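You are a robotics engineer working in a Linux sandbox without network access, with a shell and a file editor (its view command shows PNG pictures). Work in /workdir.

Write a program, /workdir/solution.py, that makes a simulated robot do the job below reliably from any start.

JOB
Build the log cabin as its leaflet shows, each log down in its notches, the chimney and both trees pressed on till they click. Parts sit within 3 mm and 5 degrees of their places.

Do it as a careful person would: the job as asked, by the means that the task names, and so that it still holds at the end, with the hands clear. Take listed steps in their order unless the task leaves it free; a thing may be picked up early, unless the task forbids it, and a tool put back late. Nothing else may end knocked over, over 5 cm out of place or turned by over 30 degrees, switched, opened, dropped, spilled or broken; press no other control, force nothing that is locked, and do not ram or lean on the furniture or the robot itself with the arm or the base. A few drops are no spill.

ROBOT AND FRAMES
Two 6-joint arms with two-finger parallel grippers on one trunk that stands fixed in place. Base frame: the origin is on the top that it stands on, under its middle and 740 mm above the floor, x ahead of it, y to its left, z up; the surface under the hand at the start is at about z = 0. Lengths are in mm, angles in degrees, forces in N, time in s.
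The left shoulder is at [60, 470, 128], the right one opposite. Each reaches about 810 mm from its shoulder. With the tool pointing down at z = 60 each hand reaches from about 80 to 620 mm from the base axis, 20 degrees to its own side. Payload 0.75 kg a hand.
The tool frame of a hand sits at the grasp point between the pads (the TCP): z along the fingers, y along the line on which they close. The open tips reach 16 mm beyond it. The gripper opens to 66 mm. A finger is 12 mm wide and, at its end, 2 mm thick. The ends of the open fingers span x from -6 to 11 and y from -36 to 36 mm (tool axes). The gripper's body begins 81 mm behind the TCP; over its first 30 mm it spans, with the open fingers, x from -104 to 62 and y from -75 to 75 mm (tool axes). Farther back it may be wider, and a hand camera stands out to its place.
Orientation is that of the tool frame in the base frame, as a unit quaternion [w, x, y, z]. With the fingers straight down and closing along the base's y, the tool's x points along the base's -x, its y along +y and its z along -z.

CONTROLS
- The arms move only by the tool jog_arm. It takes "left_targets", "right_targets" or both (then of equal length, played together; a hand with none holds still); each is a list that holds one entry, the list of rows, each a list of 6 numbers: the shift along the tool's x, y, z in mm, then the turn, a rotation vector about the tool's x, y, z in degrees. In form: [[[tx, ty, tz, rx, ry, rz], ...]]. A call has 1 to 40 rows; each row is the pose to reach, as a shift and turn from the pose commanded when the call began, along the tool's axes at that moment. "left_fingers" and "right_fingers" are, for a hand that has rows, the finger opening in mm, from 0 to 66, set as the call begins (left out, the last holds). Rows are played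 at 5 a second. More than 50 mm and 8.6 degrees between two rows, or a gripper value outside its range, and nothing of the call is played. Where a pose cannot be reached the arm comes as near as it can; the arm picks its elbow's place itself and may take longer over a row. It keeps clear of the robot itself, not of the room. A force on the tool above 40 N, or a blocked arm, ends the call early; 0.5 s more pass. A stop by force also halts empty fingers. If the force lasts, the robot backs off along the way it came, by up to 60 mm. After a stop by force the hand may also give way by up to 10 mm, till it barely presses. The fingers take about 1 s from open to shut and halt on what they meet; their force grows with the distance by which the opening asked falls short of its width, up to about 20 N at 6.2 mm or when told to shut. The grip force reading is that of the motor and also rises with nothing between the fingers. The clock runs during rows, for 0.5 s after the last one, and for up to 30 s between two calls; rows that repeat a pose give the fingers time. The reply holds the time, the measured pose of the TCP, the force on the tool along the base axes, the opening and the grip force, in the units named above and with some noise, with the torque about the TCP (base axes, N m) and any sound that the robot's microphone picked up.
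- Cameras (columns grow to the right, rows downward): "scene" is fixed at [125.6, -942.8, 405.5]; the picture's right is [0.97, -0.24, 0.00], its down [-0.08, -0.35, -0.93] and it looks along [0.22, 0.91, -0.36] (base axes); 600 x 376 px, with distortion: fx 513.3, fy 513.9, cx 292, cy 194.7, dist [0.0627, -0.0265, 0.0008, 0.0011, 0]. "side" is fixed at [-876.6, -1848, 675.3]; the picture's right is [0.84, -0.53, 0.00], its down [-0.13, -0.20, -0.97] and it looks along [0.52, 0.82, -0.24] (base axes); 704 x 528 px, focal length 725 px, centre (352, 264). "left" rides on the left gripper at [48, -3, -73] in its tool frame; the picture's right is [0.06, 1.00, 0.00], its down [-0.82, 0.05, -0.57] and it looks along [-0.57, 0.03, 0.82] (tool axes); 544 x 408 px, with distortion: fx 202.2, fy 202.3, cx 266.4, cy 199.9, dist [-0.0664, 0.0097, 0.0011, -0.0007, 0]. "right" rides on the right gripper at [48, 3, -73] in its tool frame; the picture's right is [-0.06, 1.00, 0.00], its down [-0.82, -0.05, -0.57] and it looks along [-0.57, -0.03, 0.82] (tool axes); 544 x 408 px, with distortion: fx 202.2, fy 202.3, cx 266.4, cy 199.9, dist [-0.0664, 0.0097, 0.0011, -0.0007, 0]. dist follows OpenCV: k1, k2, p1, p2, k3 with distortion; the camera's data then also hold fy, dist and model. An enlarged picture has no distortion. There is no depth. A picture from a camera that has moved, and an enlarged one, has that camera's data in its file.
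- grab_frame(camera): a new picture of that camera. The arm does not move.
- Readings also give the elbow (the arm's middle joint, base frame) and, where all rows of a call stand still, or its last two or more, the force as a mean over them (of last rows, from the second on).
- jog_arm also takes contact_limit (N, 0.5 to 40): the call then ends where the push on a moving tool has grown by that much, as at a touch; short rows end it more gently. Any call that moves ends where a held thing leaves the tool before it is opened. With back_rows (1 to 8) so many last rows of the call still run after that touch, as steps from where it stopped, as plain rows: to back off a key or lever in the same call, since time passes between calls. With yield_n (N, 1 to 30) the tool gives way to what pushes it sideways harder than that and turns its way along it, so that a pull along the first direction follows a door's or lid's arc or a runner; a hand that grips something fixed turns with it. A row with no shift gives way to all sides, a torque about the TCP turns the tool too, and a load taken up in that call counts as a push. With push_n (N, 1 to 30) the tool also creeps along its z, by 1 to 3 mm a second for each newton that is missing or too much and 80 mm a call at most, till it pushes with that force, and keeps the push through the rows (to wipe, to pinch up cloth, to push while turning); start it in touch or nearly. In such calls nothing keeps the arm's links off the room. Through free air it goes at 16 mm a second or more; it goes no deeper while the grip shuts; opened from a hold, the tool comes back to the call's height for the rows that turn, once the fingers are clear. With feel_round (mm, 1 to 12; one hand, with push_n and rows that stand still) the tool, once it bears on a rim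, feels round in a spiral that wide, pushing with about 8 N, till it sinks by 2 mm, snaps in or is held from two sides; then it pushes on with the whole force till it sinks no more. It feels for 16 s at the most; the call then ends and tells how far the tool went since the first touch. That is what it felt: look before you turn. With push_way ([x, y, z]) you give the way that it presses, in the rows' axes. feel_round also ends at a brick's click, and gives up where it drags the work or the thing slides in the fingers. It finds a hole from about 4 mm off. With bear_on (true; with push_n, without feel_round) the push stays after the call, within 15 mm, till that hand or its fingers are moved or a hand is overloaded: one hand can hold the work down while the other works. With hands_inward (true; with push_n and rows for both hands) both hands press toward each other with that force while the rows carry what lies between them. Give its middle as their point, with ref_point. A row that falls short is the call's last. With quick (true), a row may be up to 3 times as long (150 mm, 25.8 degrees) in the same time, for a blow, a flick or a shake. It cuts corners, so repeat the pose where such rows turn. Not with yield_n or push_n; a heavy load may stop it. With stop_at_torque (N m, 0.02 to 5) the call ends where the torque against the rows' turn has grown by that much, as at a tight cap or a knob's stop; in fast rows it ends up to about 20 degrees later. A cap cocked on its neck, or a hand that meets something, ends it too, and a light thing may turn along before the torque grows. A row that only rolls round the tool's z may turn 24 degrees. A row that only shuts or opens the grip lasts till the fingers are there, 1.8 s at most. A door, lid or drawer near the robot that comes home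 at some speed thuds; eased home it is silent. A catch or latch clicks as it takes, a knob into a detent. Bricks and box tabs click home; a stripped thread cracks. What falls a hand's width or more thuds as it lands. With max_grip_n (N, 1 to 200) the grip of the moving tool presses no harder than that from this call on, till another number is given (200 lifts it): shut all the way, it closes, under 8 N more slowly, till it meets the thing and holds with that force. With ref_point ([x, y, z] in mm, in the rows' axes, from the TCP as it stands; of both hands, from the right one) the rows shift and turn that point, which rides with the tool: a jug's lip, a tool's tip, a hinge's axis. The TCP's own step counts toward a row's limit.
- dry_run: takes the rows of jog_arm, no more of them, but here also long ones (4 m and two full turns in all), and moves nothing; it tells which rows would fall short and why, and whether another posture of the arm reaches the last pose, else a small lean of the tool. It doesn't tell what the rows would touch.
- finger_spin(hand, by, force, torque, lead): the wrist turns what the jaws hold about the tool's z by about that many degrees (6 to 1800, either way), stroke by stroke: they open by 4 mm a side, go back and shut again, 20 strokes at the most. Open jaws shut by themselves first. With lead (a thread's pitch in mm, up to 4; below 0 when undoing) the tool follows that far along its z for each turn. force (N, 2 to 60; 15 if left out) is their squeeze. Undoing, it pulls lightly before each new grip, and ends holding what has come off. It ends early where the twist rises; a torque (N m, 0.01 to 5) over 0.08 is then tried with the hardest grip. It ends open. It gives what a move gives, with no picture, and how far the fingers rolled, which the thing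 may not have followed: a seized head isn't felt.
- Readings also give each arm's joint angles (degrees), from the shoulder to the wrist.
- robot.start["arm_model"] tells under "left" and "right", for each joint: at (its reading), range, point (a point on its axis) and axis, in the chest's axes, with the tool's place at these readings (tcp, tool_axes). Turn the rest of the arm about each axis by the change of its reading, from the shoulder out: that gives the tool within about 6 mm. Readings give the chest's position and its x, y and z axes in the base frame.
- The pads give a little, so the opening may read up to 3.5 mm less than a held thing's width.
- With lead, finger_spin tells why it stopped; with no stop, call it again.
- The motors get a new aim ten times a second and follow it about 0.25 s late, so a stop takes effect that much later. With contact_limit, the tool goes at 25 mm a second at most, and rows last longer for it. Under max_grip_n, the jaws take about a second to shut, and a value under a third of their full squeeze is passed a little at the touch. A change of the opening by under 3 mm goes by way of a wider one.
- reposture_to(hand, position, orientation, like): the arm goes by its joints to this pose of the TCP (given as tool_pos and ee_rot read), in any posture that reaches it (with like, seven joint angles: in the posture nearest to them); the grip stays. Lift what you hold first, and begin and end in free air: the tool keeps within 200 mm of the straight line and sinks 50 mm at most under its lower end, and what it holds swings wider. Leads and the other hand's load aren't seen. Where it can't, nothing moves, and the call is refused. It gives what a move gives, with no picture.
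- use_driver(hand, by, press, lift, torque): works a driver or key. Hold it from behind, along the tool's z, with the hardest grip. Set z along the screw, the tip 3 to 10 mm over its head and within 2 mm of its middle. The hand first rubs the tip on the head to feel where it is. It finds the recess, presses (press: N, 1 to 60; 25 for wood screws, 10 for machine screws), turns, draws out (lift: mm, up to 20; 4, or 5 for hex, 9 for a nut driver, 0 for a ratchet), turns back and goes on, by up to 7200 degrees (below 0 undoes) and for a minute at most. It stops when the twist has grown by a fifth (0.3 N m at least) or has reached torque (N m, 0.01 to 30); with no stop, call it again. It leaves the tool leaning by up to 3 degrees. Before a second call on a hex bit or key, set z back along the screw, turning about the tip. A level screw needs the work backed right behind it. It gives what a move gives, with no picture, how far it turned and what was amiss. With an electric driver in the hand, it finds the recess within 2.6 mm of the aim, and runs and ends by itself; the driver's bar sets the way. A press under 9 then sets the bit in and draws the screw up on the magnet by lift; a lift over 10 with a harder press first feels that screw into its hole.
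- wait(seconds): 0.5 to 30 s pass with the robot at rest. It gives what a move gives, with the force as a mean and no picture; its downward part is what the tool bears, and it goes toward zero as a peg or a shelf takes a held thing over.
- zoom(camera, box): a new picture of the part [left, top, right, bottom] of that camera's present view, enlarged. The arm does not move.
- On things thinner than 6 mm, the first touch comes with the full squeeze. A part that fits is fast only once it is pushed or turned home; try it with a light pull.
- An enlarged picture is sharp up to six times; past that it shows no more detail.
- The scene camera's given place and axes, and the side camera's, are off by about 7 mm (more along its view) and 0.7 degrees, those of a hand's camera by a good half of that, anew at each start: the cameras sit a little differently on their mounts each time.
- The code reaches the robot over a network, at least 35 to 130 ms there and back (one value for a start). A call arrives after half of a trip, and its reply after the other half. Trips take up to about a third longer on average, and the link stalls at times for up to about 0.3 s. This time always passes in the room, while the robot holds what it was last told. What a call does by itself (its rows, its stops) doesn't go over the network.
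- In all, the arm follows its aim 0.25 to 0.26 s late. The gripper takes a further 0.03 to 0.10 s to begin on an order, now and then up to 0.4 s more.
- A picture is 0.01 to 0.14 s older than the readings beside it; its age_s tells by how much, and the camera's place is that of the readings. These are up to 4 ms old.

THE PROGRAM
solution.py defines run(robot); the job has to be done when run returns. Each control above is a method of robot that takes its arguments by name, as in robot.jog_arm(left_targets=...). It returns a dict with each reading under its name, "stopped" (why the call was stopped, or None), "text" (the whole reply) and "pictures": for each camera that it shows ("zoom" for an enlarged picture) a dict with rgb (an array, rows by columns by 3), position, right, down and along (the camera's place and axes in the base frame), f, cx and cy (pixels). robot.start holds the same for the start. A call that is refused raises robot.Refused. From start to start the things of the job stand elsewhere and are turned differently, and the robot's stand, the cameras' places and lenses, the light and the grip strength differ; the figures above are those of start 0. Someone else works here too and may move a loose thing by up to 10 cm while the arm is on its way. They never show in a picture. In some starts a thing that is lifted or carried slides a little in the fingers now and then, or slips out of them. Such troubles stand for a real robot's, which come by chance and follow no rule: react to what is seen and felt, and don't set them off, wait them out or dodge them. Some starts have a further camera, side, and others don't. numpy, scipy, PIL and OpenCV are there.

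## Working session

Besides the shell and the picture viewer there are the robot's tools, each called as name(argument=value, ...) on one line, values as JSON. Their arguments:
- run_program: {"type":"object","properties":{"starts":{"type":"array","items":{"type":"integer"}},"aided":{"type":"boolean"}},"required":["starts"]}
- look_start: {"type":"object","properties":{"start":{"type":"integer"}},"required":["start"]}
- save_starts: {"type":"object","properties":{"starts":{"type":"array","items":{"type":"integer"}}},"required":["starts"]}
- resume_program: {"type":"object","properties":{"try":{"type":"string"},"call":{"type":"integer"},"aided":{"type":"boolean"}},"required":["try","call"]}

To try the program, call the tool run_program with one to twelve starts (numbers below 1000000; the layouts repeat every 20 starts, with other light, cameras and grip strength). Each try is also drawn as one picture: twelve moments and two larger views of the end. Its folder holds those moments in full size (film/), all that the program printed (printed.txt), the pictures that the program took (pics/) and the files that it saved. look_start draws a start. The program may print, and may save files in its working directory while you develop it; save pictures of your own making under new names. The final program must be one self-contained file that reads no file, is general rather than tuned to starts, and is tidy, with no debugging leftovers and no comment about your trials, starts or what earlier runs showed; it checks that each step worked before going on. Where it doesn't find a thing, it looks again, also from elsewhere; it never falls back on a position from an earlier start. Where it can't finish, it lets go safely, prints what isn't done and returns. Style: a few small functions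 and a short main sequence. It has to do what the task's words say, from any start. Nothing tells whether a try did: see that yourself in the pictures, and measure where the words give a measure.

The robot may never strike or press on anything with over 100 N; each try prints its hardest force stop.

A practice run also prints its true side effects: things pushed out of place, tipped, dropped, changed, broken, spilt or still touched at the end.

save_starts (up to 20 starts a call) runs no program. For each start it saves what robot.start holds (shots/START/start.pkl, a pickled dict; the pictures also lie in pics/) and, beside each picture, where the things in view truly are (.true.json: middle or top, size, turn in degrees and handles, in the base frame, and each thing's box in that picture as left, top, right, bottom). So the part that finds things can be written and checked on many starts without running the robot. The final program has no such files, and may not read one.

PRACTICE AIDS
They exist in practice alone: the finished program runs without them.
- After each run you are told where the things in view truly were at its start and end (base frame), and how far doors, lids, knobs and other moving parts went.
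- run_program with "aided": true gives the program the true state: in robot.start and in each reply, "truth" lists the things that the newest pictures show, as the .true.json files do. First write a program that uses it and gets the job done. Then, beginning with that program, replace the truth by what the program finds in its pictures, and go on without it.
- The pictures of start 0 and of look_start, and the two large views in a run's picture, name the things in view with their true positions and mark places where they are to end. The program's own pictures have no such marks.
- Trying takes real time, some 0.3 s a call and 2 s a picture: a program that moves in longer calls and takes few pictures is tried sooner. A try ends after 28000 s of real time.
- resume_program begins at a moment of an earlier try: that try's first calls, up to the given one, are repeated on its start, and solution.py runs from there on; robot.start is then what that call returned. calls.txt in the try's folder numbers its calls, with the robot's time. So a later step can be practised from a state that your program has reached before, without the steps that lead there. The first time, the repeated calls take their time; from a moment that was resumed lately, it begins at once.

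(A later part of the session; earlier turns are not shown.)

```bash
cd /workdir; cat src/40_bench.py src/25_search.py
```

```text
# ---------------------------------------------------------------- what is where

STEADY_BIAS, PASSING_BIAS = (1.2, 0.8, 0.8, 3, 2.5, 4), np.full(6, 0.25)  # degrees at each joint
MOUNT_SLACK = (4, 4, 5, 0.4, 0.4, 0.4)
DRIFT = np.array([0.15, 0.15, 0.1, 0.02, 0.02, 0.1])  # of a part, from one picture to the next


class Part(Body):
    """A part of the kit. It lies loose, or rides on a hand or on the base."""

    def __init__(self, kind, pose=np.eye(4)):
        super().__init__(kind.shape, pose)
        self.kind, self.found, self.quality = kind, False, 0
        self.home = None  # the spot on which it was laid out

    def doubt(self):
        """Have it looked for anew, unless a hand holds it."""
        self.found = isinstance(self.parent, Arm)


class Seat(Body):
    """The place that the leaflet gives to a part."""

    def __init__(self, kind, local, parent):
        super().__init__(kind.shape, local, parent)
        self.kind, self.part, self.attempts = kind, None, 0

    def take(self, part):
        part.put(part.pose, self.parent)
        self.part = part

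    def vacate(self):
        self.part.put(self.part.pose)
        self.part = None

    def overhang(self, side):
        """How far its part sticks out toward the back (side 1) or the front (side -1) of the base."""
        return side * ((inv(self.parent.pose) @ self.part.pose) - self.local)[1, 3]

    def error(self, part):
        """How far the part's middle lies beside and above its place, and by how much it is turned."""
        x, y, z = apply(part.pose, self.shape.middle) - apply(self.pose, self.shape.middle)
        return np.array([np.hypot(x, y), z, norm(between(self.pose, part.pose)[4:])])


class Bench:
    """All that the pictures have shown of the hands, the base and the parts."""

    def __init__(self, robot):
        self.arms = left, right = Arm(robot, "left"), Arm(robot, "right")
        left.other, right.other = right, left
        self.base, self.parts = Part(BASE), [Part(kind) for kind, _ in LEAFLET]
        roof = next(part for part in self.parts if part.kind is ROOF)
        self.seats = [Seat(kind, place, roof if kind is CHIMNEY else self.base) for kind, place in LEAFLET]
        self.belief = Belief({**dict.fromkeys(self.arms, np.r_[STEADY_BIAS, PASSING_BIAS]),
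                              **dict.fromkeys([left.camera, right.camera], MOUNT_SLACK),
                              **dict.fromkeys([self.base] + self.parts, np.zeros(6))})
        for arm in self.arms:
            Fit(arm.view(robot.start["pictures"][arm.side]), arm.tips, self.belief)

    @property
    def known(self):
        return [part for part in [self.base] + self.parts
                if part.found and (self.base.found or not part.rides_on(self.base))]

    @property
    def standing(self):
        return [part for part in self.known if not any(map(part.rides_on, self.arms))]

    @property
    def loose(self):
        return [part for part in self.standing if part not in [self.base] + [seat.part for seat in self.seats]]

    @property
    def missing(self):
        return [part for part in [self.base] + self.parts if not part.found]

    def missing_of(self, colour):
        return [part for part in self.missing if part.shape.colour == colour]

    @property
    def empty(self):
        return [seat for seat in self.seats if not seat.part]

    @property
    def uppermost(self):
        """The seats of the cabin's top layer."""
        filled = [seat for seat in self.seats if seat.part and not seat.kind.clicks]
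        tops = [seat.shape.heights(seat.local).max() for seat in filled]
        return [seat for seat, top in zip(filled, tops) if top > max(tops) - 0.1]

    def look(self, arm, *target):
        """Take a picture, enlarged round the target if there is one, and correct hands and parts by it."""
        for moved in self.arms:
            kept = np.exp(-abs(moved.readings - moved.last_seen).max() / 50)
            self.belief.loosen(moved, np.kron([0, np.sqrt(1.005 - kept ** 2)], PASSING_BIAS), np.repeat([1, kept], 6))
            moved.nudge(moved.bias * [[0], [kept - 1]])
            moved.last_seen = moved.readings
        for part in self.known:
            self.belief.loosen(part, DRIFT * (LEVEL if part is self.base else 1))
        pose = arm.pose  #DEV
        fit = Fit(arm.picture(*target), self.known or arm.tips, self.belief)
        if self.base.found: dev('look', arm.side, between(pose, arm.pose), 'base', fit.support(self.base), int(fit.seen(self.base)), 'all', fit.support(*self.known), int(fit.seen(*self.known)), 'surprise', int(getattr(fit, 'surprise', 0)), *[f'{b.kind.name}:{fit.support(b):.2f}' for b in self.known if fit.seen(b) > 60 and fit.support(b) < .6], state=(self, [fit.view], arm.load))  #DEV
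        return fit

    def confirm(self, fit, part, slack, least=0.7):
        """Whether the picture bears the part out: where it was, within the slack of that, or shifted lengthwise."""
        if not fit.doubts(part, least):
            return True
        before, trials = self.belief.snapshot(), []
        farthest, gain = (1, 0) if part in self.loose else (0.5, 20)
        for share in np.arange(-farthest, farthest + 0.1, 0.25):
            part.local = part.local @ shift(share * part.shape.radius)
            self.belief.loosen(part, slack)
            trial = Fit(fit.view, [part], self.belief, self.known)
            merit = trial.shown(part) - trial.seen(part) * (0.5 + abs(share) / 8)
            trials.append((merit, trial, self.belief.snapshot()))
            restore(before)
        _, best, after = max(trials, key=itemgetter(0))
        pose = part.pose  #DEV
        better = best.support(part) > max(0.65, fit.support(part) + 0.12) and best.shown(part) > fit.shown(part) + gain
        if better:
            restore(after)
        if better or least < 0.8: dev('CONFIRM', part.kind.name, fit.support(part), int(fit.seen(part)), best.support(part), better and between(pose, part.pose))  #DEV
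        return better or fit.support(part) > 0.45

    def survey(self, arm):
        """Take a picture, forget the loose parts that it belies and give the patches that may be missing ones."""
        fit = self.look(arm)
        for part in self.loose + [self.base] * self.base.found:
            part.found = not fit.doubts(part, 0.5)
            if not part.found: dev('BELIED', part.kind.name, part.pose[:3, 3])  #DEV
        if not self.base.found:
            self.find_base(fit.view)
        colours = {part.shape.colour for part in self.missing if self.base.found}
        return [patch for patch in patches(fit.view.frozen(), self.known, colours) if in_work_area(patch.at_height(20))]

    def guesses(self, sightings, fallen):
        """Parts that would roughly fill the patches: upright ones, or missing ones in all the ways they can fall."""
        patch = sightings[0]
        kinds = dict.fromkeys(part.kind for part in (self.missing if fallen else self.parts))
        parts = [Part(kind, lay(kind.shape, sightings, shift(z=FLOOR) @ rest)) for kind in kinds
                 for rest in kind.rests[:None if fallen else 1] if kind.shape.colour == patch.colour]
        least = 0.3 if fallen and len(self.missing_of(patch.colour)) > 1 else 0.5
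        return [part for part in parts
                if patch.score(part.shape, part.pose[None]) > -0.1 and patch.share_on(part) > least]

    def judge(self, guesses, views, patch, slack):
        """Fit each guess to the views and give the one that best explains these and the patch."""
        for guess in guesses:
            for _ in views:
                belief, support = Belief({guess: slack}), []
                for view in views:
                    support.append(Fit(view, [guess], belief, self.known).support(guess))
                    belief.loosen(guess, 8 * DRIFT)
            guess.quality = np.mean(support) * min(patch.share_on(guess) + 0.05, 1)
            dev('  guess', guess.kind.name, guess.quality, np.array(support), patch.score(guess.shape, guess.pose[None])[0], guess.pose[:3, 3], yaw_of(guess.pose), guess.pose[2, :3])  #DEV
        return max(guesses, key=attrgetter("quality"))

    def find_base(self, view):
        for patch in islice(patches(view, self.known, [GRASS]), 1):
            pose = lay(BASE.shape, [patch], BASE.rests[0])
            best = self.judge([Part(BASE, pose @ way) for way in BASE.nearly], [view], patch, (10, 10, 10, 3, 3, 5))
            if best.quality > 0.75:
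                self.admit(self.base, shift(*best.pose[:2, 3]) @ turn(z=yaw_of(best.pose)), view, (0, 0, 0))

    def recognise(self, guesses, views, patch):
        """Take note of the best guess if it is good enough. With one view it is taken to stand upright."""
        laid_out = len(views) == 1
        best = self.judge(guesses, views, patch, (6, 6, 8, 2, 2, 3) if laid_out else (4, 4, 4, 8, 8, 3))
        places = [part for part in self.missing + self.loose if part.kind is best.kind]
        part = min(places, key=lambda part: part.found * part.quality, default=best)
        if not places or best.quality < max(0.6, part.found * part.quality):
            return False
        if any(gap(best, body) < -4 for body in self.known):
            return False
        pose, part.quality = way_round(best, views), best.quality
        if laid_out:
            part.home = shift(*pose[:2, 3], FLOOR) @ turn(z=yaw_of(pose))
            self.admit(part, part.home @ part.kind.rests[0], views[-1], (2, 0.1, 0.1))
        else:
            self.admit(part, shift(z=max(-part.shape.heights(pose).min(), 0)) @ pose, views[-1], (1, 2, 2))
        dev('FOUND', part.kind.name, part.quality, part.pose[:3, 3], yaw_of(part.pose), part.pose[2, :3], state=(self, views[-1:], part))  #DEV
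        return True

    def sightings(self, views, guess):
        """The largest patch near the guess and of its colour, in each view that has one."""
        middle = apply(guess.pose, guess.shape.middle)
        near = ((patch for patch in patches(view, self.known, [guess.shape.colour])
                 if norm(np.cross(patch.sight, middle - view.eye)) < 80) for view in views)
        return [patch for some in near for patch in islice(some, 1)]

    def make_out(self, views, guess):
        """Take note of the fallen part that the views show near the guess, and tell whether there is one."""
        sightings = self.sightings(views, guess)
        guesses = self.guesses(sightings, True) if len(sightings) > 1 else []
        guesses = [part for part in guesses if any(patch.view.holds(part) for patch in sightings)]
        return bool(guesses) and self.recognise(guesses, [patch.view for patch in sightings], sightings[-1])

    def untangle(self, views, guess):
        """Make out parts that touch and so show as one patch, laying each in turn on what the others leave of it."""
        crowd = sorted(self.missing_of(guess.shape.colour), key=lambda part: -part.shape.radius)
        if len(crowd) < 2:
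            return
        for part in crowd * 3:
            part.found = False
            sightings = self.sightings(views, guess)
            if len(sightings) > 1:
                part.put(lay(part.shape, sightings, part.kind.rests[0]))
                part.found = True
                dev('  rough', part.kind.name, part.pose[:3, 3], yaw_of(part.pose), part.pose[2, :3])  #DEV
        for part in crowd:
            part.found = False
            self.make_out(views, guess)

    def admit(self, part, pose, view, slack):
        part.put(pose)
        part.found = True
        self.belief.loosen(part, (150, 150, *slack, 45), 0)
        Fit(view, [part], self.belief, self.known, (16, 6, 0))


def way_round(part, views):
    """The part's pose, turned so that its pale detail (a peg or a window) falls where the views show it."""
    ways, paleness = [Part(part.kind, part.pose @ variant) for variant in part.kind.nearly], 0
    for view in views if len(ways) > 1 else ():
        pixels = np.indices(view.size).reshape(2, -1).T
        expected = np.array([cast(view.eye, view.rays(pixels), [way, *view.grippers])[2] for way in ways])
        telling = (expected == PEG) & (expected == part.shape.colour).any(0)
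        shown = tint(view.rgb[view.cells(pixels)])[:, 2] - view.colours[[PEG, part.shape.colour], 2].mean()
        paleness += np.array([np.percentile(shown[where], 85) if where.sum() > 8 else 0 for where in telling])
    dev('  pale', part.kind.name, np.array(paleness))  #DEV
    return ways[np.argmax(paleness)].pose


# ---------------------------------------------------------------- finding parts

CROSS = cv2.getStructuringElement(cv2.MORPH_CROSS, (3, 3))
LEVEL = np.array([1, 1, 0, 0, 0, 1])  # the shifts and turns that keep a thing flat on the table
FLOOR = 9  # midway between the table and the top of the base plate


def in_work_area(points):
    return (points[..., 0] > 80) & (points[..., 0] < 640) & (abs(points[..., 1]) < 640)


def jiggled(poses, middle, spread):
    """The poses, shifted and turned at random about a point that rides on them."""
    moves, poses = random.normal(size=(len(poses), 6)) * spread, poses.copy()
    turned = Rotation.from_rotvec(moves[:, 3:], degrees=True).as_matrix() @ poses[:, :3, :3]
    poses[:, :3, 3] += moves[:, :3] + (poses[:, :3, :3] - turned) @ middle
    poses[:, :3, :3] = turned
    return poses


def climb(score, poses, middle, spread, rounds=9):
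    """The best scoring pose that ever smaller random steps from the given ones lead to."""
    for scale in np.geomspace(1, 0.04, rounds):
        poses = np.vstack([poses, jiggled(random.choice(poses, 200), middle, np.multiply(spread, scale))])
        poses = poses[np.argsort(-score(poses))[:20]]
    return poses[0]


def moved(points, poses):
    return (points @ poses[:, :3, :3].transpose(0, 2, 1) + poses[:, None, :3, 3]).reshape(-1, 3)


class Patch:
    """A stretch of one colour in a view that no known body accounts for."""

    def __init__(self, view, colour, mask, alike, covered, blind):
        self.view, self.colour = view, colour
        self.rays = view.rays(np.argwhere(mask)[:, ::-1][::1 + mask.sum() // 400])
        self.sight, self.whole = unit(self.rays.mean(0)), not (grown(mask, 3) & blind).any()
        away = cv2.distanceTransform(np.uint8(~(mask | covered)), cv2.DIST_L2, 3)
        self.evidence = cv2.blur(np.select([mask, alike, covered | blind], [1, 0.5, 0], -1 - away / 4), (3, 3))

    def at_height(self, z):
        return self.view.eye + np.multiply.outer(z - self.view.eye[2], self.sight / min(self.sight[2], -0.01))

    def score(self, shape, poses):
        cells = self.view.cells(self.view.project(moved(shape.core, poses)))
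        return self.evidence[cells].reshape(len(poses), -1).mean(1)

    def share_on(self, body):
        return np.mean(cast(self.view.eye, self.rays, [body])[1] == 0)


def grown(mask, pixels):
    return cv2.dilate(np.uint8(mask), CROSS, iterations=pixels) > 0


def patches(view, bodies, colours):
    """All that the view shows of these colours apart from the bodies, largest first."""
    grid = np.mgrid[1:view.size[0] + 1:3, 1:view.size[1] + 1:3].T
    known = cast(view.eye, view.rays(grid.reshape(-1, 2)), bodies + view.grippers)[2].reshape(grid.shape[:2])
    known = known.repeat(3, 0).repeat(3, 1)[:view.size[1], :view.size[0]]
    blind = np.pad(grown(known == FINGER, 2)[1:-1, 1:-1], 1, constant_values=True)
    for colour in colours:
        fresh = (view.likeness[..., colour] > 0) & ~grown(known == colour, 2) & ~blind
        opened = cv2.morphologyEx(np.uint8(fresh), cv2.MORPH_OPEN, CROSS)
        _, labels, stats, _ = cv2.connectedComponentsWithStats(opened)
        for label in 1 + np.argsort(-stats[1:, cv2.CC_STAT_AREA])[:(stats[1:, cv2.CC_STAT_AREA] > 40).sum()]:
            yield Patch(view, colour, labels == label, fresh, grown(known > GRASS, 2), blind)


def lay(shape, sightings, rest):
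    """The pose that best fills the patches. With only one, it is the rest pose shifted and turned on the level."""
    def score(poses):
        return np.mean([patch.score(shape, poses) for patch in sightings], axis=0)

    poses, free = np.array([turn(z=yaw) @ rest for yaw in range(0, 360, 10)]), len(sightings) > 1
    middles = moved(shape.middle[None], poses)
    poses[:, :3, 3] += (crossing(sightings) if free else sightings[0].at_height(middles[:, 2])) - middles
    spread = np.repeat([shape.radius / 8, 8], 3) * (1 if free else LEVEL)
    return climb(score, poses[np.argsort(-score(poses))[:6]], shape.middle, spread, 14 if free else 6)


def crossing(sightings):
    """The point nearest to the lines of sight through the patches' middles."""
    across = [np.eye(3) - np.outer(patch.sight, patch.sight) for patch in sightings]
    return np.linalg.solve(sum(across), sum(A @ patch.view.eye for A, patch in zip(across, sightings)))
```

```bash
cd /workdir; cat src/30_arm.py src/15_parts.py
```

```text
# ---------------------------------------------------------------- the arms

DOWN = turn(y=180)
PAD = 6  # the middle of the pads lies this far beyond the TCP
TIP_FIRST = shift(-3, 0, -16)  # from the end of the fingers back to the TCP
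WRIST, REACH = (0, 0, -200), 586
MAST = np.linspace((0, 0, 40), (-280, 0, 500), 10)
ELBOW_ROOM, SIDE_ROOM = 545, 612  # for the arm's axis and the hand's corners; farther out there may be a wall
FINGER_TIP = np.vstack([box((-1.4, 7.9), (0, 1.5), (15.4,)), box((-12.4, 16.6), (2.3, 17), (-22.6,))])
FINGER_ROOT = np.vstack([box((-14, 18), (0.5, 18), (-20,)), box((-24, 29), (0.5, 24), (-34,)),
                         box((-28, 29), (0.5, 24), (-55,)), box((-22, 22), (0.5, 28), (-81,))])
PALM = [box((-26, 30), (-75, 75), (-115, -79)), box((-110, 36), (-30, 30), (-200, -90)),
        box((36, 66), (-20, 20), (-98, -64))]


class Interrupted(Exception):
    """A step did not go as planned and has to be taken up again."""


class Arm(Body):
    """One arm. Its pose is the true one of the hand; its moves allow for the sag and friction of the joints."""

    def __init__(self, robot, side):
        super().__init__()
        self.robot, self.side, self.sign = robot, side, 1 if side == "left" else -1
        model, chest = robot.start["arm_model"][side], np.array(robot.start["chest position"])
        self.used = used = norm(model["axis"], axis=1) > 0.5
        self.zero, self.limits = np.array(model["at"])[used], np.array(model["range"])[used]
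        self.points, self.axes = np.array(model["point"])[used] + chest, unit(np.array(model["axis"])[used])
        self.home = frame(model["tcp"] + chest, *model["tool_axes"])
        picture = robot.start["pictures"][side]
        mount = frame(*(picture[key] for key in ("position", "right", "down", "along")))
        self.camera = Body(None, inv(self.tool(robot.start)) @ mount, self)
        self.colours = palette(picture["rgb"])
        self.tips = [Body(Shape([(FINGER, FINGER_TIP * [1, s, 1])], 1.5), parent=self) for s in (-1, 1)]
        self.roots = [Body(Shape([(FINGER, FINGER_ROOT * [1, s, 1])], 10), parent=self) for s in (-1, 1)]
        self.palm = Body(Shape([(FINGER, corners) for corners in PALM], 15), parent=self)
        self.other = self.load = self.origin = None
        self.clicked, self.failures = False, 0
        self.mishaps = []  # the joint angles at which a step has failed
        self.readings = self.last_seen = self.zero  # the joint angles as read, now and at the last picture
        self.bias = np.zeros((2, 6))  # true angles less those read: a steady share, and one that changes with posture
        self.heading = np.zeros(6)  # the way each joint last turned
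        self.read(robot.start)
        self.command = self.readings + self.play(self.readings)[0]  # the angles that the motors aim at

    @property
    def angles(self):
        return self.readings + self.bias.sum(0)

    @property
    def gripper(self):
        return [body for body in (*self.tips, *self.roots, self.palm, self.load) if body]

    def twists(self):
        return np.tile(hinges(*self.chain(self.angles)[1:]), (2, 1))

    def nudge(self, errors):
        self.bias = self.bias + np.reshape(errors, (2, 6))
        self.local = self.chain(self.angles)[0]

    def tool(self, reply):
        T = shift(*reply[self.side + "_tool_pos"])
        T[:3, :3] = Rotation.from_quat(np.roll(reply[self.side + "_ee_rot"], -1)).as_matrix()
        return T

    def chain(self, angles):
        """The tool's pose and the joints' points and axes at these angles."""
        T, points, axes = np.eye(4), [], []
        for point, axis, change in zip(self.points, self.axes, angles - self.zero):
            points.append(apply(T, point))
            axes.append(T[:3, :3] @ axis)
            joint = turn(*axis * change)
            joint[:3, 3] = point - joint[:3, :3] @ point
            T = T @ joint
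        return T @ self.home, np.array(points), np.array(axes)

    def solve(self, pose, angles):
        for _ in range(30):
            T, points, axes = self.chain(angles)
            miss = np.r_[pose[:3, 3] - T[:3, 3], motion_of(pose @ inv(T))[3:]]
            if abs(miss).max() < 0.005:
                break
            step = np.linalg.solve(np.c_[np.radians(np.cross(axes, T[:3, 3] - points)), axes].T, miss)
            angles = angles + step * min(1, 25 / abs(step).max())
        return angles

    def stretch(self, pose):
        return norm(apply(pose, WRIST) - self.points[1])

    def raised(self, pose, height):
        """The pose moved up to at least this height, and drawn in as far as the arm's length asks."""
        pose = shift(z=max(height - pose[2, 3], 0)) @ pose
        x, y, z = apply(pose, WRIST) - self.points[1]
        excess = max(1 - np.sqrt(max(REACH ** 2 - z ** 2, 1e4)) / np.hypot(x, y), 0)
        return shift(-x * excess, -y * excess) @ pose

    def posture(self, pose):
        """Joint angles that reach the pose well within the joints' ranges, or None."""
        if not 170 < self.stretch(pose) < REACH + 1 or pose[2, 2] > -0.4:
            return None
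        x, y, _ = apply(pose, WRIST) - self.points[0]
        bearing = np.degrees(np.arctan2(y, x))
        roll = (yaw_of(pose @ turn(z=90)) - 90 - bearing + 180) % 360 - 180
        angles = self.solve(pose, np.array([-self.sign * bearing, 0, 100, 0, 70, self.sign * roll]))
        angles[5] = (angles[5] + 180) % 360 - 180
        inside = (angles > self.limits[:, 0] + 8).all() and (angles < self.limits[:, 1] - 8).all()
        reached, limb = abs(between(self.chain(angles)[0], pose)).max() < 0.1, self.limb(angles)
        clear = (abs(limb[0, 1]) < ELBOW_ROOM and abs(apply(pose, self.palm.shape.corners)[:, 1]).max() < SIDE_ROOM
                 and cdist(limb, MAST).min() > 135)
        return angles if inside and reached and clear and angles[4] > 15 and angles[2] > 25 else None

    def limb(self, angles):
        """Points along the arm from the elbow to the TCP."""
        pose, points, _ = self.chain(angles)
        wrist = apply(pose, WRIST)
        return np.vstack([np.linspace(points[2], wrist, 5), np.linspace(wrist, pose[:3, 3], 4)[1:]])

    def crowds(self, angles):
        """Whether the arm at these angles would be too near the other."""
        return cdist(self.limb(angles), self.other.limb(self.other.angles)).min() < 170

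    def read(self, reply):
        self.readings = self.solve(self.tool(reply), np.array(reply[self.side + "_joint angles"])[self.used])
        self.local = self.chain(self.angles)[0]
        self.spread(reply[self.side + "_width"])

    def spread(self, width):
        self.width = width
        for finger, s in zip(self.tips + self.roots, (-1, 1, -1, 1)):
            finger.local = shift(y=s * width / 2)

    def view(self, picture):
        return View(picture, self.camera, self.gripper + self.other.gripper, self.colours)

    def picture(self, body=None, margin=60):
        """A new view, enlarged round the body if one is given."""
        if body is None:
            return self.view(self.robot.grab_frame(camera=self.side)["pictures"][self.side])
        wide, target = self.view(self.robot.start["pictures"][self.side]), apply(body.pose, body.shape.middle)
        radius = wide.K[0, 0] * (margin + body.shape.radius) / norm(target - wide.eye)
        half = wide.size / wide.size[0] * np.clip(radius, 50, 240)
        middle = wide.project([target])[0].clip(half, wide.size - half)
        reply = self.robot.zoom(camera=self.side, box=[int(edge) for edge in (*middle - half, *middle + half)])
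        return self.view(reply["pictures"]["zoom"])

    def play(self, angles):
        """The middle and half the width of each joint's dead band, as command less reading."""
        _, points, axes = self.chain(angles)
        lever = np.cross(axes[1], points[1] - points[2])[2] / 1000
        return (np.array([0, -0.6 - 3.3 * lever, -0.27, 0, 0, 0]),
                np.array([0.15, max(0.8 + 1.6 * lever, 0.5), 0.39, 0.2, 0.34, 0.17]))

    def row(self, angles, heading):
        """The row that brings joints that turn this way to these true angles."""
        sag, half = self.play(angles)
        aim = angles - self.bias.sum(0) + sag + heading * half
        return between(self.chain(self.command)[0], self.chain(aim)[0])

    def follow(self, path, fingers=None, trust=0.0):
        """Go through a list of true joint angles, one a row.

        trust is the share of what the move falls short by that later moves make up for; 0 if it may end in touch.
        """
        for goals in np.array_split(path, 1 + len(path) // 26):
            rows = []
            still = abs(goals - self.angles).max(0) < 0.08
            for before, goal in zip([self.angles, *goals], goals):
                self.heading = np.where(still | (goal == before), self.heading, np.sign(goal - before))
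                rows = rows or [self.row(self.angles, np.where(still, 1, 0.8) * self.heading)]
                row = self.row(goal, self.heading)
                too_far = norm((row - rows[-1])[:3]) > 48 or norm((row - rows[-1])[3:]) > 8.3
                rows += [(rows[-1] + row) / 2, row] if too_far else [row]
            self.jog(rows + rows[-1:], fingers)
        self.command = self.command - trust * (path[-1] - self.angles)

    def jog(self, rows, fingers=None, **options):
        if fingers is not None:
            options[self.side + "_fingers"] = float(np.clip(fingers, 0, 66))
        aim = self.chain(self.command)[0] @ motion(rows[-1])
        try:
            reply = self.robot.jog_arm(**{self.side + "_targets": [np.asarray(rows, float).tolist()]}, **options)
        except self.robot.Refused as refusal:
            raise Interrupted(refusal) from None
        self.read(reply)
        self.other.read(reply)
        self.command = self.solve(aim, self.readings)
        self.clicked |= bool(re.search("^heard.*(snap|click)", reply["text"], re.MULTILINE))
        fell_short = "out of reach" in reply["text"]
        for arm in [self, self.other] if reply["stopped"] else [self] if fell_short or "push_n" in options else []:
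            arm.command = arm.readings
        if (reply["stopped"] or fell_short) and "push_n" not in options:
            raise Interrupted(reply["stopped"] or "the arm fell short")
        return reply

    def reaches(self, pose, width):
        """Whether the hand keeps clear of the arm's own foot at this pose and opening."""
        if not self.cramped(pose):
            return True
        if abs(self.width - width) > 1:
            self.grip(width)
        nearer = shift(*3 * unit((self.points[0] - pose[:3, 3]) * [1, 1, 0])) @ pose
        rows = [self.row(self.solve(shift(z=z) @ nearer, self.posture(pose)), 0).tolist() for z in (60, -3)]
        return "short" not in self.robot.dry_run(**{self.side + "_targets": [rows]})["text"]

    def cramped(self, pose):
        return bool(norm(pose[:2, 3] - self.points[0, :2]) < 185)

    def grip(self, width):
        self.jog(np.zeros((1, 6)), width)

    def paced(self, corners, step):
        """Rows along a list of joint angles, at most step mm apart and slower at both ends."""
        fine = np.vstack([np.linspace(a, b, 2 + int(abs(b - a).max() / 4))[:-1] for a, b in zip(corners, corners[1:])]
                         + [corners[-1]])
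        poses = [self.chain(angles)[0] for angles in fine]
        moves = np.array([between(a, b) for a, b in zip(poses, poses[1:])])
        gone = np.r_[0, np.maximum(norm(moves[:, :3], axis=1) / step, norm(moves[:, 3:], axis=1) / 6).cumsum()]
        ramp = np.arange(1, int(gone[-1] + min(gone[-1], 2)) + 2)
        marks = np.minimum(np.minimum(ramp, ramp[::-1]), 3).cumsum()
        return np.column_stack([np.interp(marks / marks[-1] * gone[-1], gone, column) for column in fine.T])

    def line(self, start, end):
        """Joint angles along the straight way from one set of angles to a pose, as far as the joints can turn."""
        origin, corners = self.chain(start)[0], [start]
        way, stops = between(origin, end), (self.limits + [2, -2]).T + self.bias.sum(0)
        for share in np.linspace(0, 1, 2 + int(norm(way[:3]) / 8))[1:]:
            corners.append(self.solve(origin @ motion(way * share), corners[-1]).clip(*stops))
        return corners

    def move(self, pose, fingers=None, step=15, trust=0.0):
        self.follow(self.paced(self.line(self.angles, pose), step), fingers, trust)

    def backed_off(self, pose, distance):
        """The pose drawn back upward by this much, without sweeping the fingers sideways."""
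        across = pose[:3, 1]
        return self.raised(shift(*distance * unit([0, 0, 1] - across[2] * across)) @ pose, 0)

    def rise(self, height):
        if self.load:
            return self.move(self.raised(self.pose, self.pose[2, 3] + height))
        first = self.line(self.angles, self.backed_off(self.pose, 24))
        self.follow(self.paced(first + self.line(first[-1], self.backed_off(self.pose, height)), 15))

    def is_at(self, pose, within):
        body = self.load or self.tips[0]
        aside, above = misfit(body, pose @ body.local)
        return aside < within and abs(above) < 1 + within

    def settle(self, pose, within, tries=3):
        """Come down to the pose, each joint always from the same side, till the readings show the hand there."""
        for _ in range(tries):
            if not self.is_at(pose, within):
                goal = self.solve(pose, self.angles)
                top = self.solve(shift(z=6) @ pose, goal)
                back = top - np.where(abs(goal - top) > 0.12, np.sign(goal - top), 1) * [0.2, 0, 0.3, 0.4, 0.3, 0.5]
                self.follow([back, back, (back + top) / 2, top, (top + goal) / 2, goal], trust=0.7)
                dev('  settle', pose[:3, 3] - self.pose[:3, 3], norm(between(self.pose, pose)[3:]))  #DEV


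# ---------------------------------------------------------------- the kit

UPPER_HALF = [(11, 0), (9.3, 6.6), (4.2, 12)]
LOWER_HALF = [(y, -z) for y, z in UPPER_HALF]
PEG_OUTLINE = [(3, 0), (3, 8.5), (1.8, 10)]
PLATE_TOP, CABIN_Y, DOOR_Y, TREE_X, TREE_Y, CHIMNEY_X, RIDGE_TOP = 18, 20, -38, 75, -78, 50, 64.5


def log_pieces(length, section):
    half = length / 2
    waist = [(y, z) if abs(z) < 6 else (9.45, 6 * np.sign(z)) for y, z in section if abs(z) < 10]
    spans = [(-half, 13.3 - half), (36.7 - half, half - 36.7), (half - 13.3, half)]
    return [(LOG, beam((-half, half), waist))] + [(LOG, beam(span, section)) for span in spans]


def gable_pieces():
    cheek = np.array([(x, y, z) for x, z in [(8.4, 0), (8.4, 43), (62.5, 5.6), (62.5, 0)] for y in (-9.3, 9.3)])
    plate = [cheek, cheek * [-1, 1, 1], box((-8.4, 8.4), (-9.3, 9.3), (0, 29.4))]
    return log_pieces(125, LOWER_HALF + [(10, 4)]) + [(LOG, corners) for corners in plate]


def base_pieces():
    pieces = [(GRASS, np.vstack([box((a - 110, 110 - a), (b - 100, 100 - b), (c, PLATE_TOP - c))
                                 for a, b, c in [(0, 1.2, 1.2), (1.2, 0, 1.2), (1.2, 1.2, 0)]]))]
    frame = (PLATE_TOP, PLATE_TOP + 7.7)
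    for s in (-1, 1):
        sill = shift(60 * s, CABIN_Y, PLATE_TOP) @ turn(z=90)
        pieces += [(LOG, apply(sill, corners)) for _, corners in log_pieces(125, UPPER_HALF)]
        pieces += [(PEG, lathe(PEG_OUTLINE, (TREE_X * s, TREE_Y, PLATE_TOP), 12)),
                   (BARK, box((-20.5, 20.5), (DOOR_Y + 4.9 * s, DOOR_Y + 7.5 * s), frame)),
                   (BARK, box((17.9 * s, 20.5 * s), (DOOR_Y - 7.5, DOOR_Y + 7.5), frame))]
    return pieces


def roof_pieces():
    slope = np.array([(x, y, z) for x in (-90, 90) for y, z in [(0, 55), (0, 49), (70, 6.5), (69.5, 0)]])
    return [(BARK, slope), (BARK, slope * [1, -1, 1]), (BARK, box((-90, 90), (-8.7, 8.7), (49.3, RIDGE_TOP))),
            (PEG, lathe(PEG_OUTLINE, (CHIMNEY_X, 0, RIDGE_TOP), 12))]


def tree_pieces():
    tiers = [[(15, 12), (15, 21), (9, 34)], [(12, 34), (6, 47)], [(8.3, 47), (1, 63.6)]]
    return [(FIR, lathe(tier)) for tier in tiers] + [(BARK, lathe([(9, 0), (9, 12)]))]


def pole_pieces():
    return [(BARK, apply(turn(y=90), lathe([(7, -79), (7, 79)])))]


def door_pieces():
    return [(DOOR, box((-17, 17), (-4, 4), (-26, 26))), (PEG, box((-8, 8), (-4.3, 4.3), (6.7, 19)))]


def chimney_pieces():
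    return [(BRICK, lathe([(8.9, 0), (8.9, 26)])), (BRICK, lathe([(10.5, 26), (10.5, 29.5)]))]


class Kind:
    """A sort of part.

    alike: the turns that leave it the same; nearly: those that change only a detail.
    grips: frames at which the finger tips may end, coming down along z and closing along y.
    depth: how far it goes down into its place from where it first meets it.
    falls: the turns at which it can lie, other than upright.
    """

    def __init__(self, name, pieces, alike=(), nearly=(), grips=(), depth=0, falls=(), clicks=False):
        self.name, self.shape = name, Shape(pieces, 3 if np.ptp(pieces[0][1]) > 60 else 2)
        self.alike, self.nearly = [np.eye(4), *alike], [np.eye(4), *nearly]
        self.grips, self.depth, self.clicks = grips, depth, clicks
        self.rests = [shift(z=-self.shape.heights(way).min()) @ way for way in (np.eye(4), *falls)]

    def width(self, hold):
        """How wide it is between the pads of a hand that has this pose on it."""
        probes = box((-1, 3, 8), np.arange(-33, 33, 0.5), (-4, 2, 8, 14))
        inside = probes[self.shape.distance(apply(hold, probes)) < 0.25, 1]
        return inside.max(initial=0) - inside.min(initial=0)


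def spots(z, *offsets, roll=0):
    """Grips at the middle and at these distances to both sides of it."""
    return [turn(x=a) @ shift(x, 0, z) for a in {roll, -roll} for x in (0, *offsets, *np.negative(offsets))]


def by_the_foot(y, z):
    """The grip across the lower end of a part that has fallen over, which leaves its top to the other hand."""
    return [shift(0, y, z) @ turn(x=-105) @ turn(z=90)]


SLANTED = sum((spots(z, roll=roll) for z, roll in [(-5, 13), (-4, 25), (-3.5, 46), (-3.5, 70), (-3.5, 90)]), [])
FLAT = [shift(x * s, -5, z) @ turn(x=-90) @ turn(y=19 * s)  # across a gable that has fallen over
        for x, z in [(10, 15.5), (41, 7)] for s in (1, -1)]
BY_A_CORNER = [shift(3 * s, 0, 10) @ turn(y=45 * s) for s in (1, -1)]  # of a door that stands on its long edge
HALF_TURN = [turn(z=180)]
FLIPS = [turn(z=180), turn(x=180), turn(y=180)]
SPINS = [turn(z=a) for a in range(15, 360, 15)]
ROLLS = [turn(x=a) for a in (104, 133, 76, 47, 23, 157)]
OVAL = UPPER_HALF + LOWER_HALF
BASE = Kind("base", base_pieces(), nearly=SPINS[5::6])
LONG_LOG = Kind("long log", log_pieces(170, OVAL), FLIPS, grips=spots(-6, 22, 60) + SLANTED, depth=6, falls=ROLLS)
SHORT_LOG = Kind("short log", log_pieces(125, OVAL), FLIPS, grips=spots(-6, 12, 40) + SLANTED, depth=6, falls=ROLLS)
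GABLE = Kind("gable", gable_pieces(), HALF_TURN, grips=spots(8, 28) + FLAT, depth=6, falls=[turn(x=90)])
POLE = Kind("ridge pole", pole_pieces(), FLIPS, depth=14,
            grips=spots(-4.5, 20) + spots(-3.5, roll=18) + spots(-3, roll=36))
ROOF = Kind("roof", roof_pieces(), nearly=HALF_TURN, grips=spots(52, 20), depth=8)
PANEL = Kind("door", door_pieces(), HALF_TURN, nearly=[turn(y=180)], depth=8, falls=[turn(x=90), turn(y=90)],
             grips=[shift(0, y, 6) @ turn(z=90) for y in (0, 4, -4)] + BY_A_CORNER + by_the_foot(-3, -12))
CHIMNEY = Kind("chimney", chimney_pieces(), SPINS, depth=10, falls=[turn(x=87)], clicks=True,
               grips=[shift(z=12) @ spin for spin in SPINS[:12]] + by_the_foot(-6, 4))
TREE = Kind("tree", tree_pieces(), SPINS, depth=10, falls=[turn(x=104)], clicks=True,
            grips=[shift(z=9) @ spin for spin in SPINS[:12]] + by_the_foot(-6, 4))


def layer(kind, z):
    if kind is LONG_LOG:
        return [(kind, shift(0, CABIN_Y + y, z)) for y in (37.5, -37.5)]
    return [(kind, shift(x, CABIN_Y, z) @ turn(z=90)) for x in (-60, 60)]


# The leaflet's steps: each part and its place on the base. The chimney's is on the roof.
LEAFLET = [
    *layer(LONG_LOG, 29.9), *layer(SHORT_LOG, 41.7), *layer(LONG_LOG, 53.5), *layer(SHORT_LOG, 65.4),
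    *layer(LONG_LOG, 77.3), *layer(GABLE, 89.3),
    (POLE, shift(0, CABIN_Y, 126)),
    (PANEL, shift(0, DOOR_Y, 44)),
    (ROOF, shift(0, CABIN_Y, 89.3)),
    (CHIMNEY, shift(CHIMNEY_X, 0, RIDGE_TOP)),
    (TREE, shift(-TREE_X, TREE_Y, PLATE_TOP)),
    (TREE, shift(TREE_X, TREE_Y, PLATE_TOP)),
]
```

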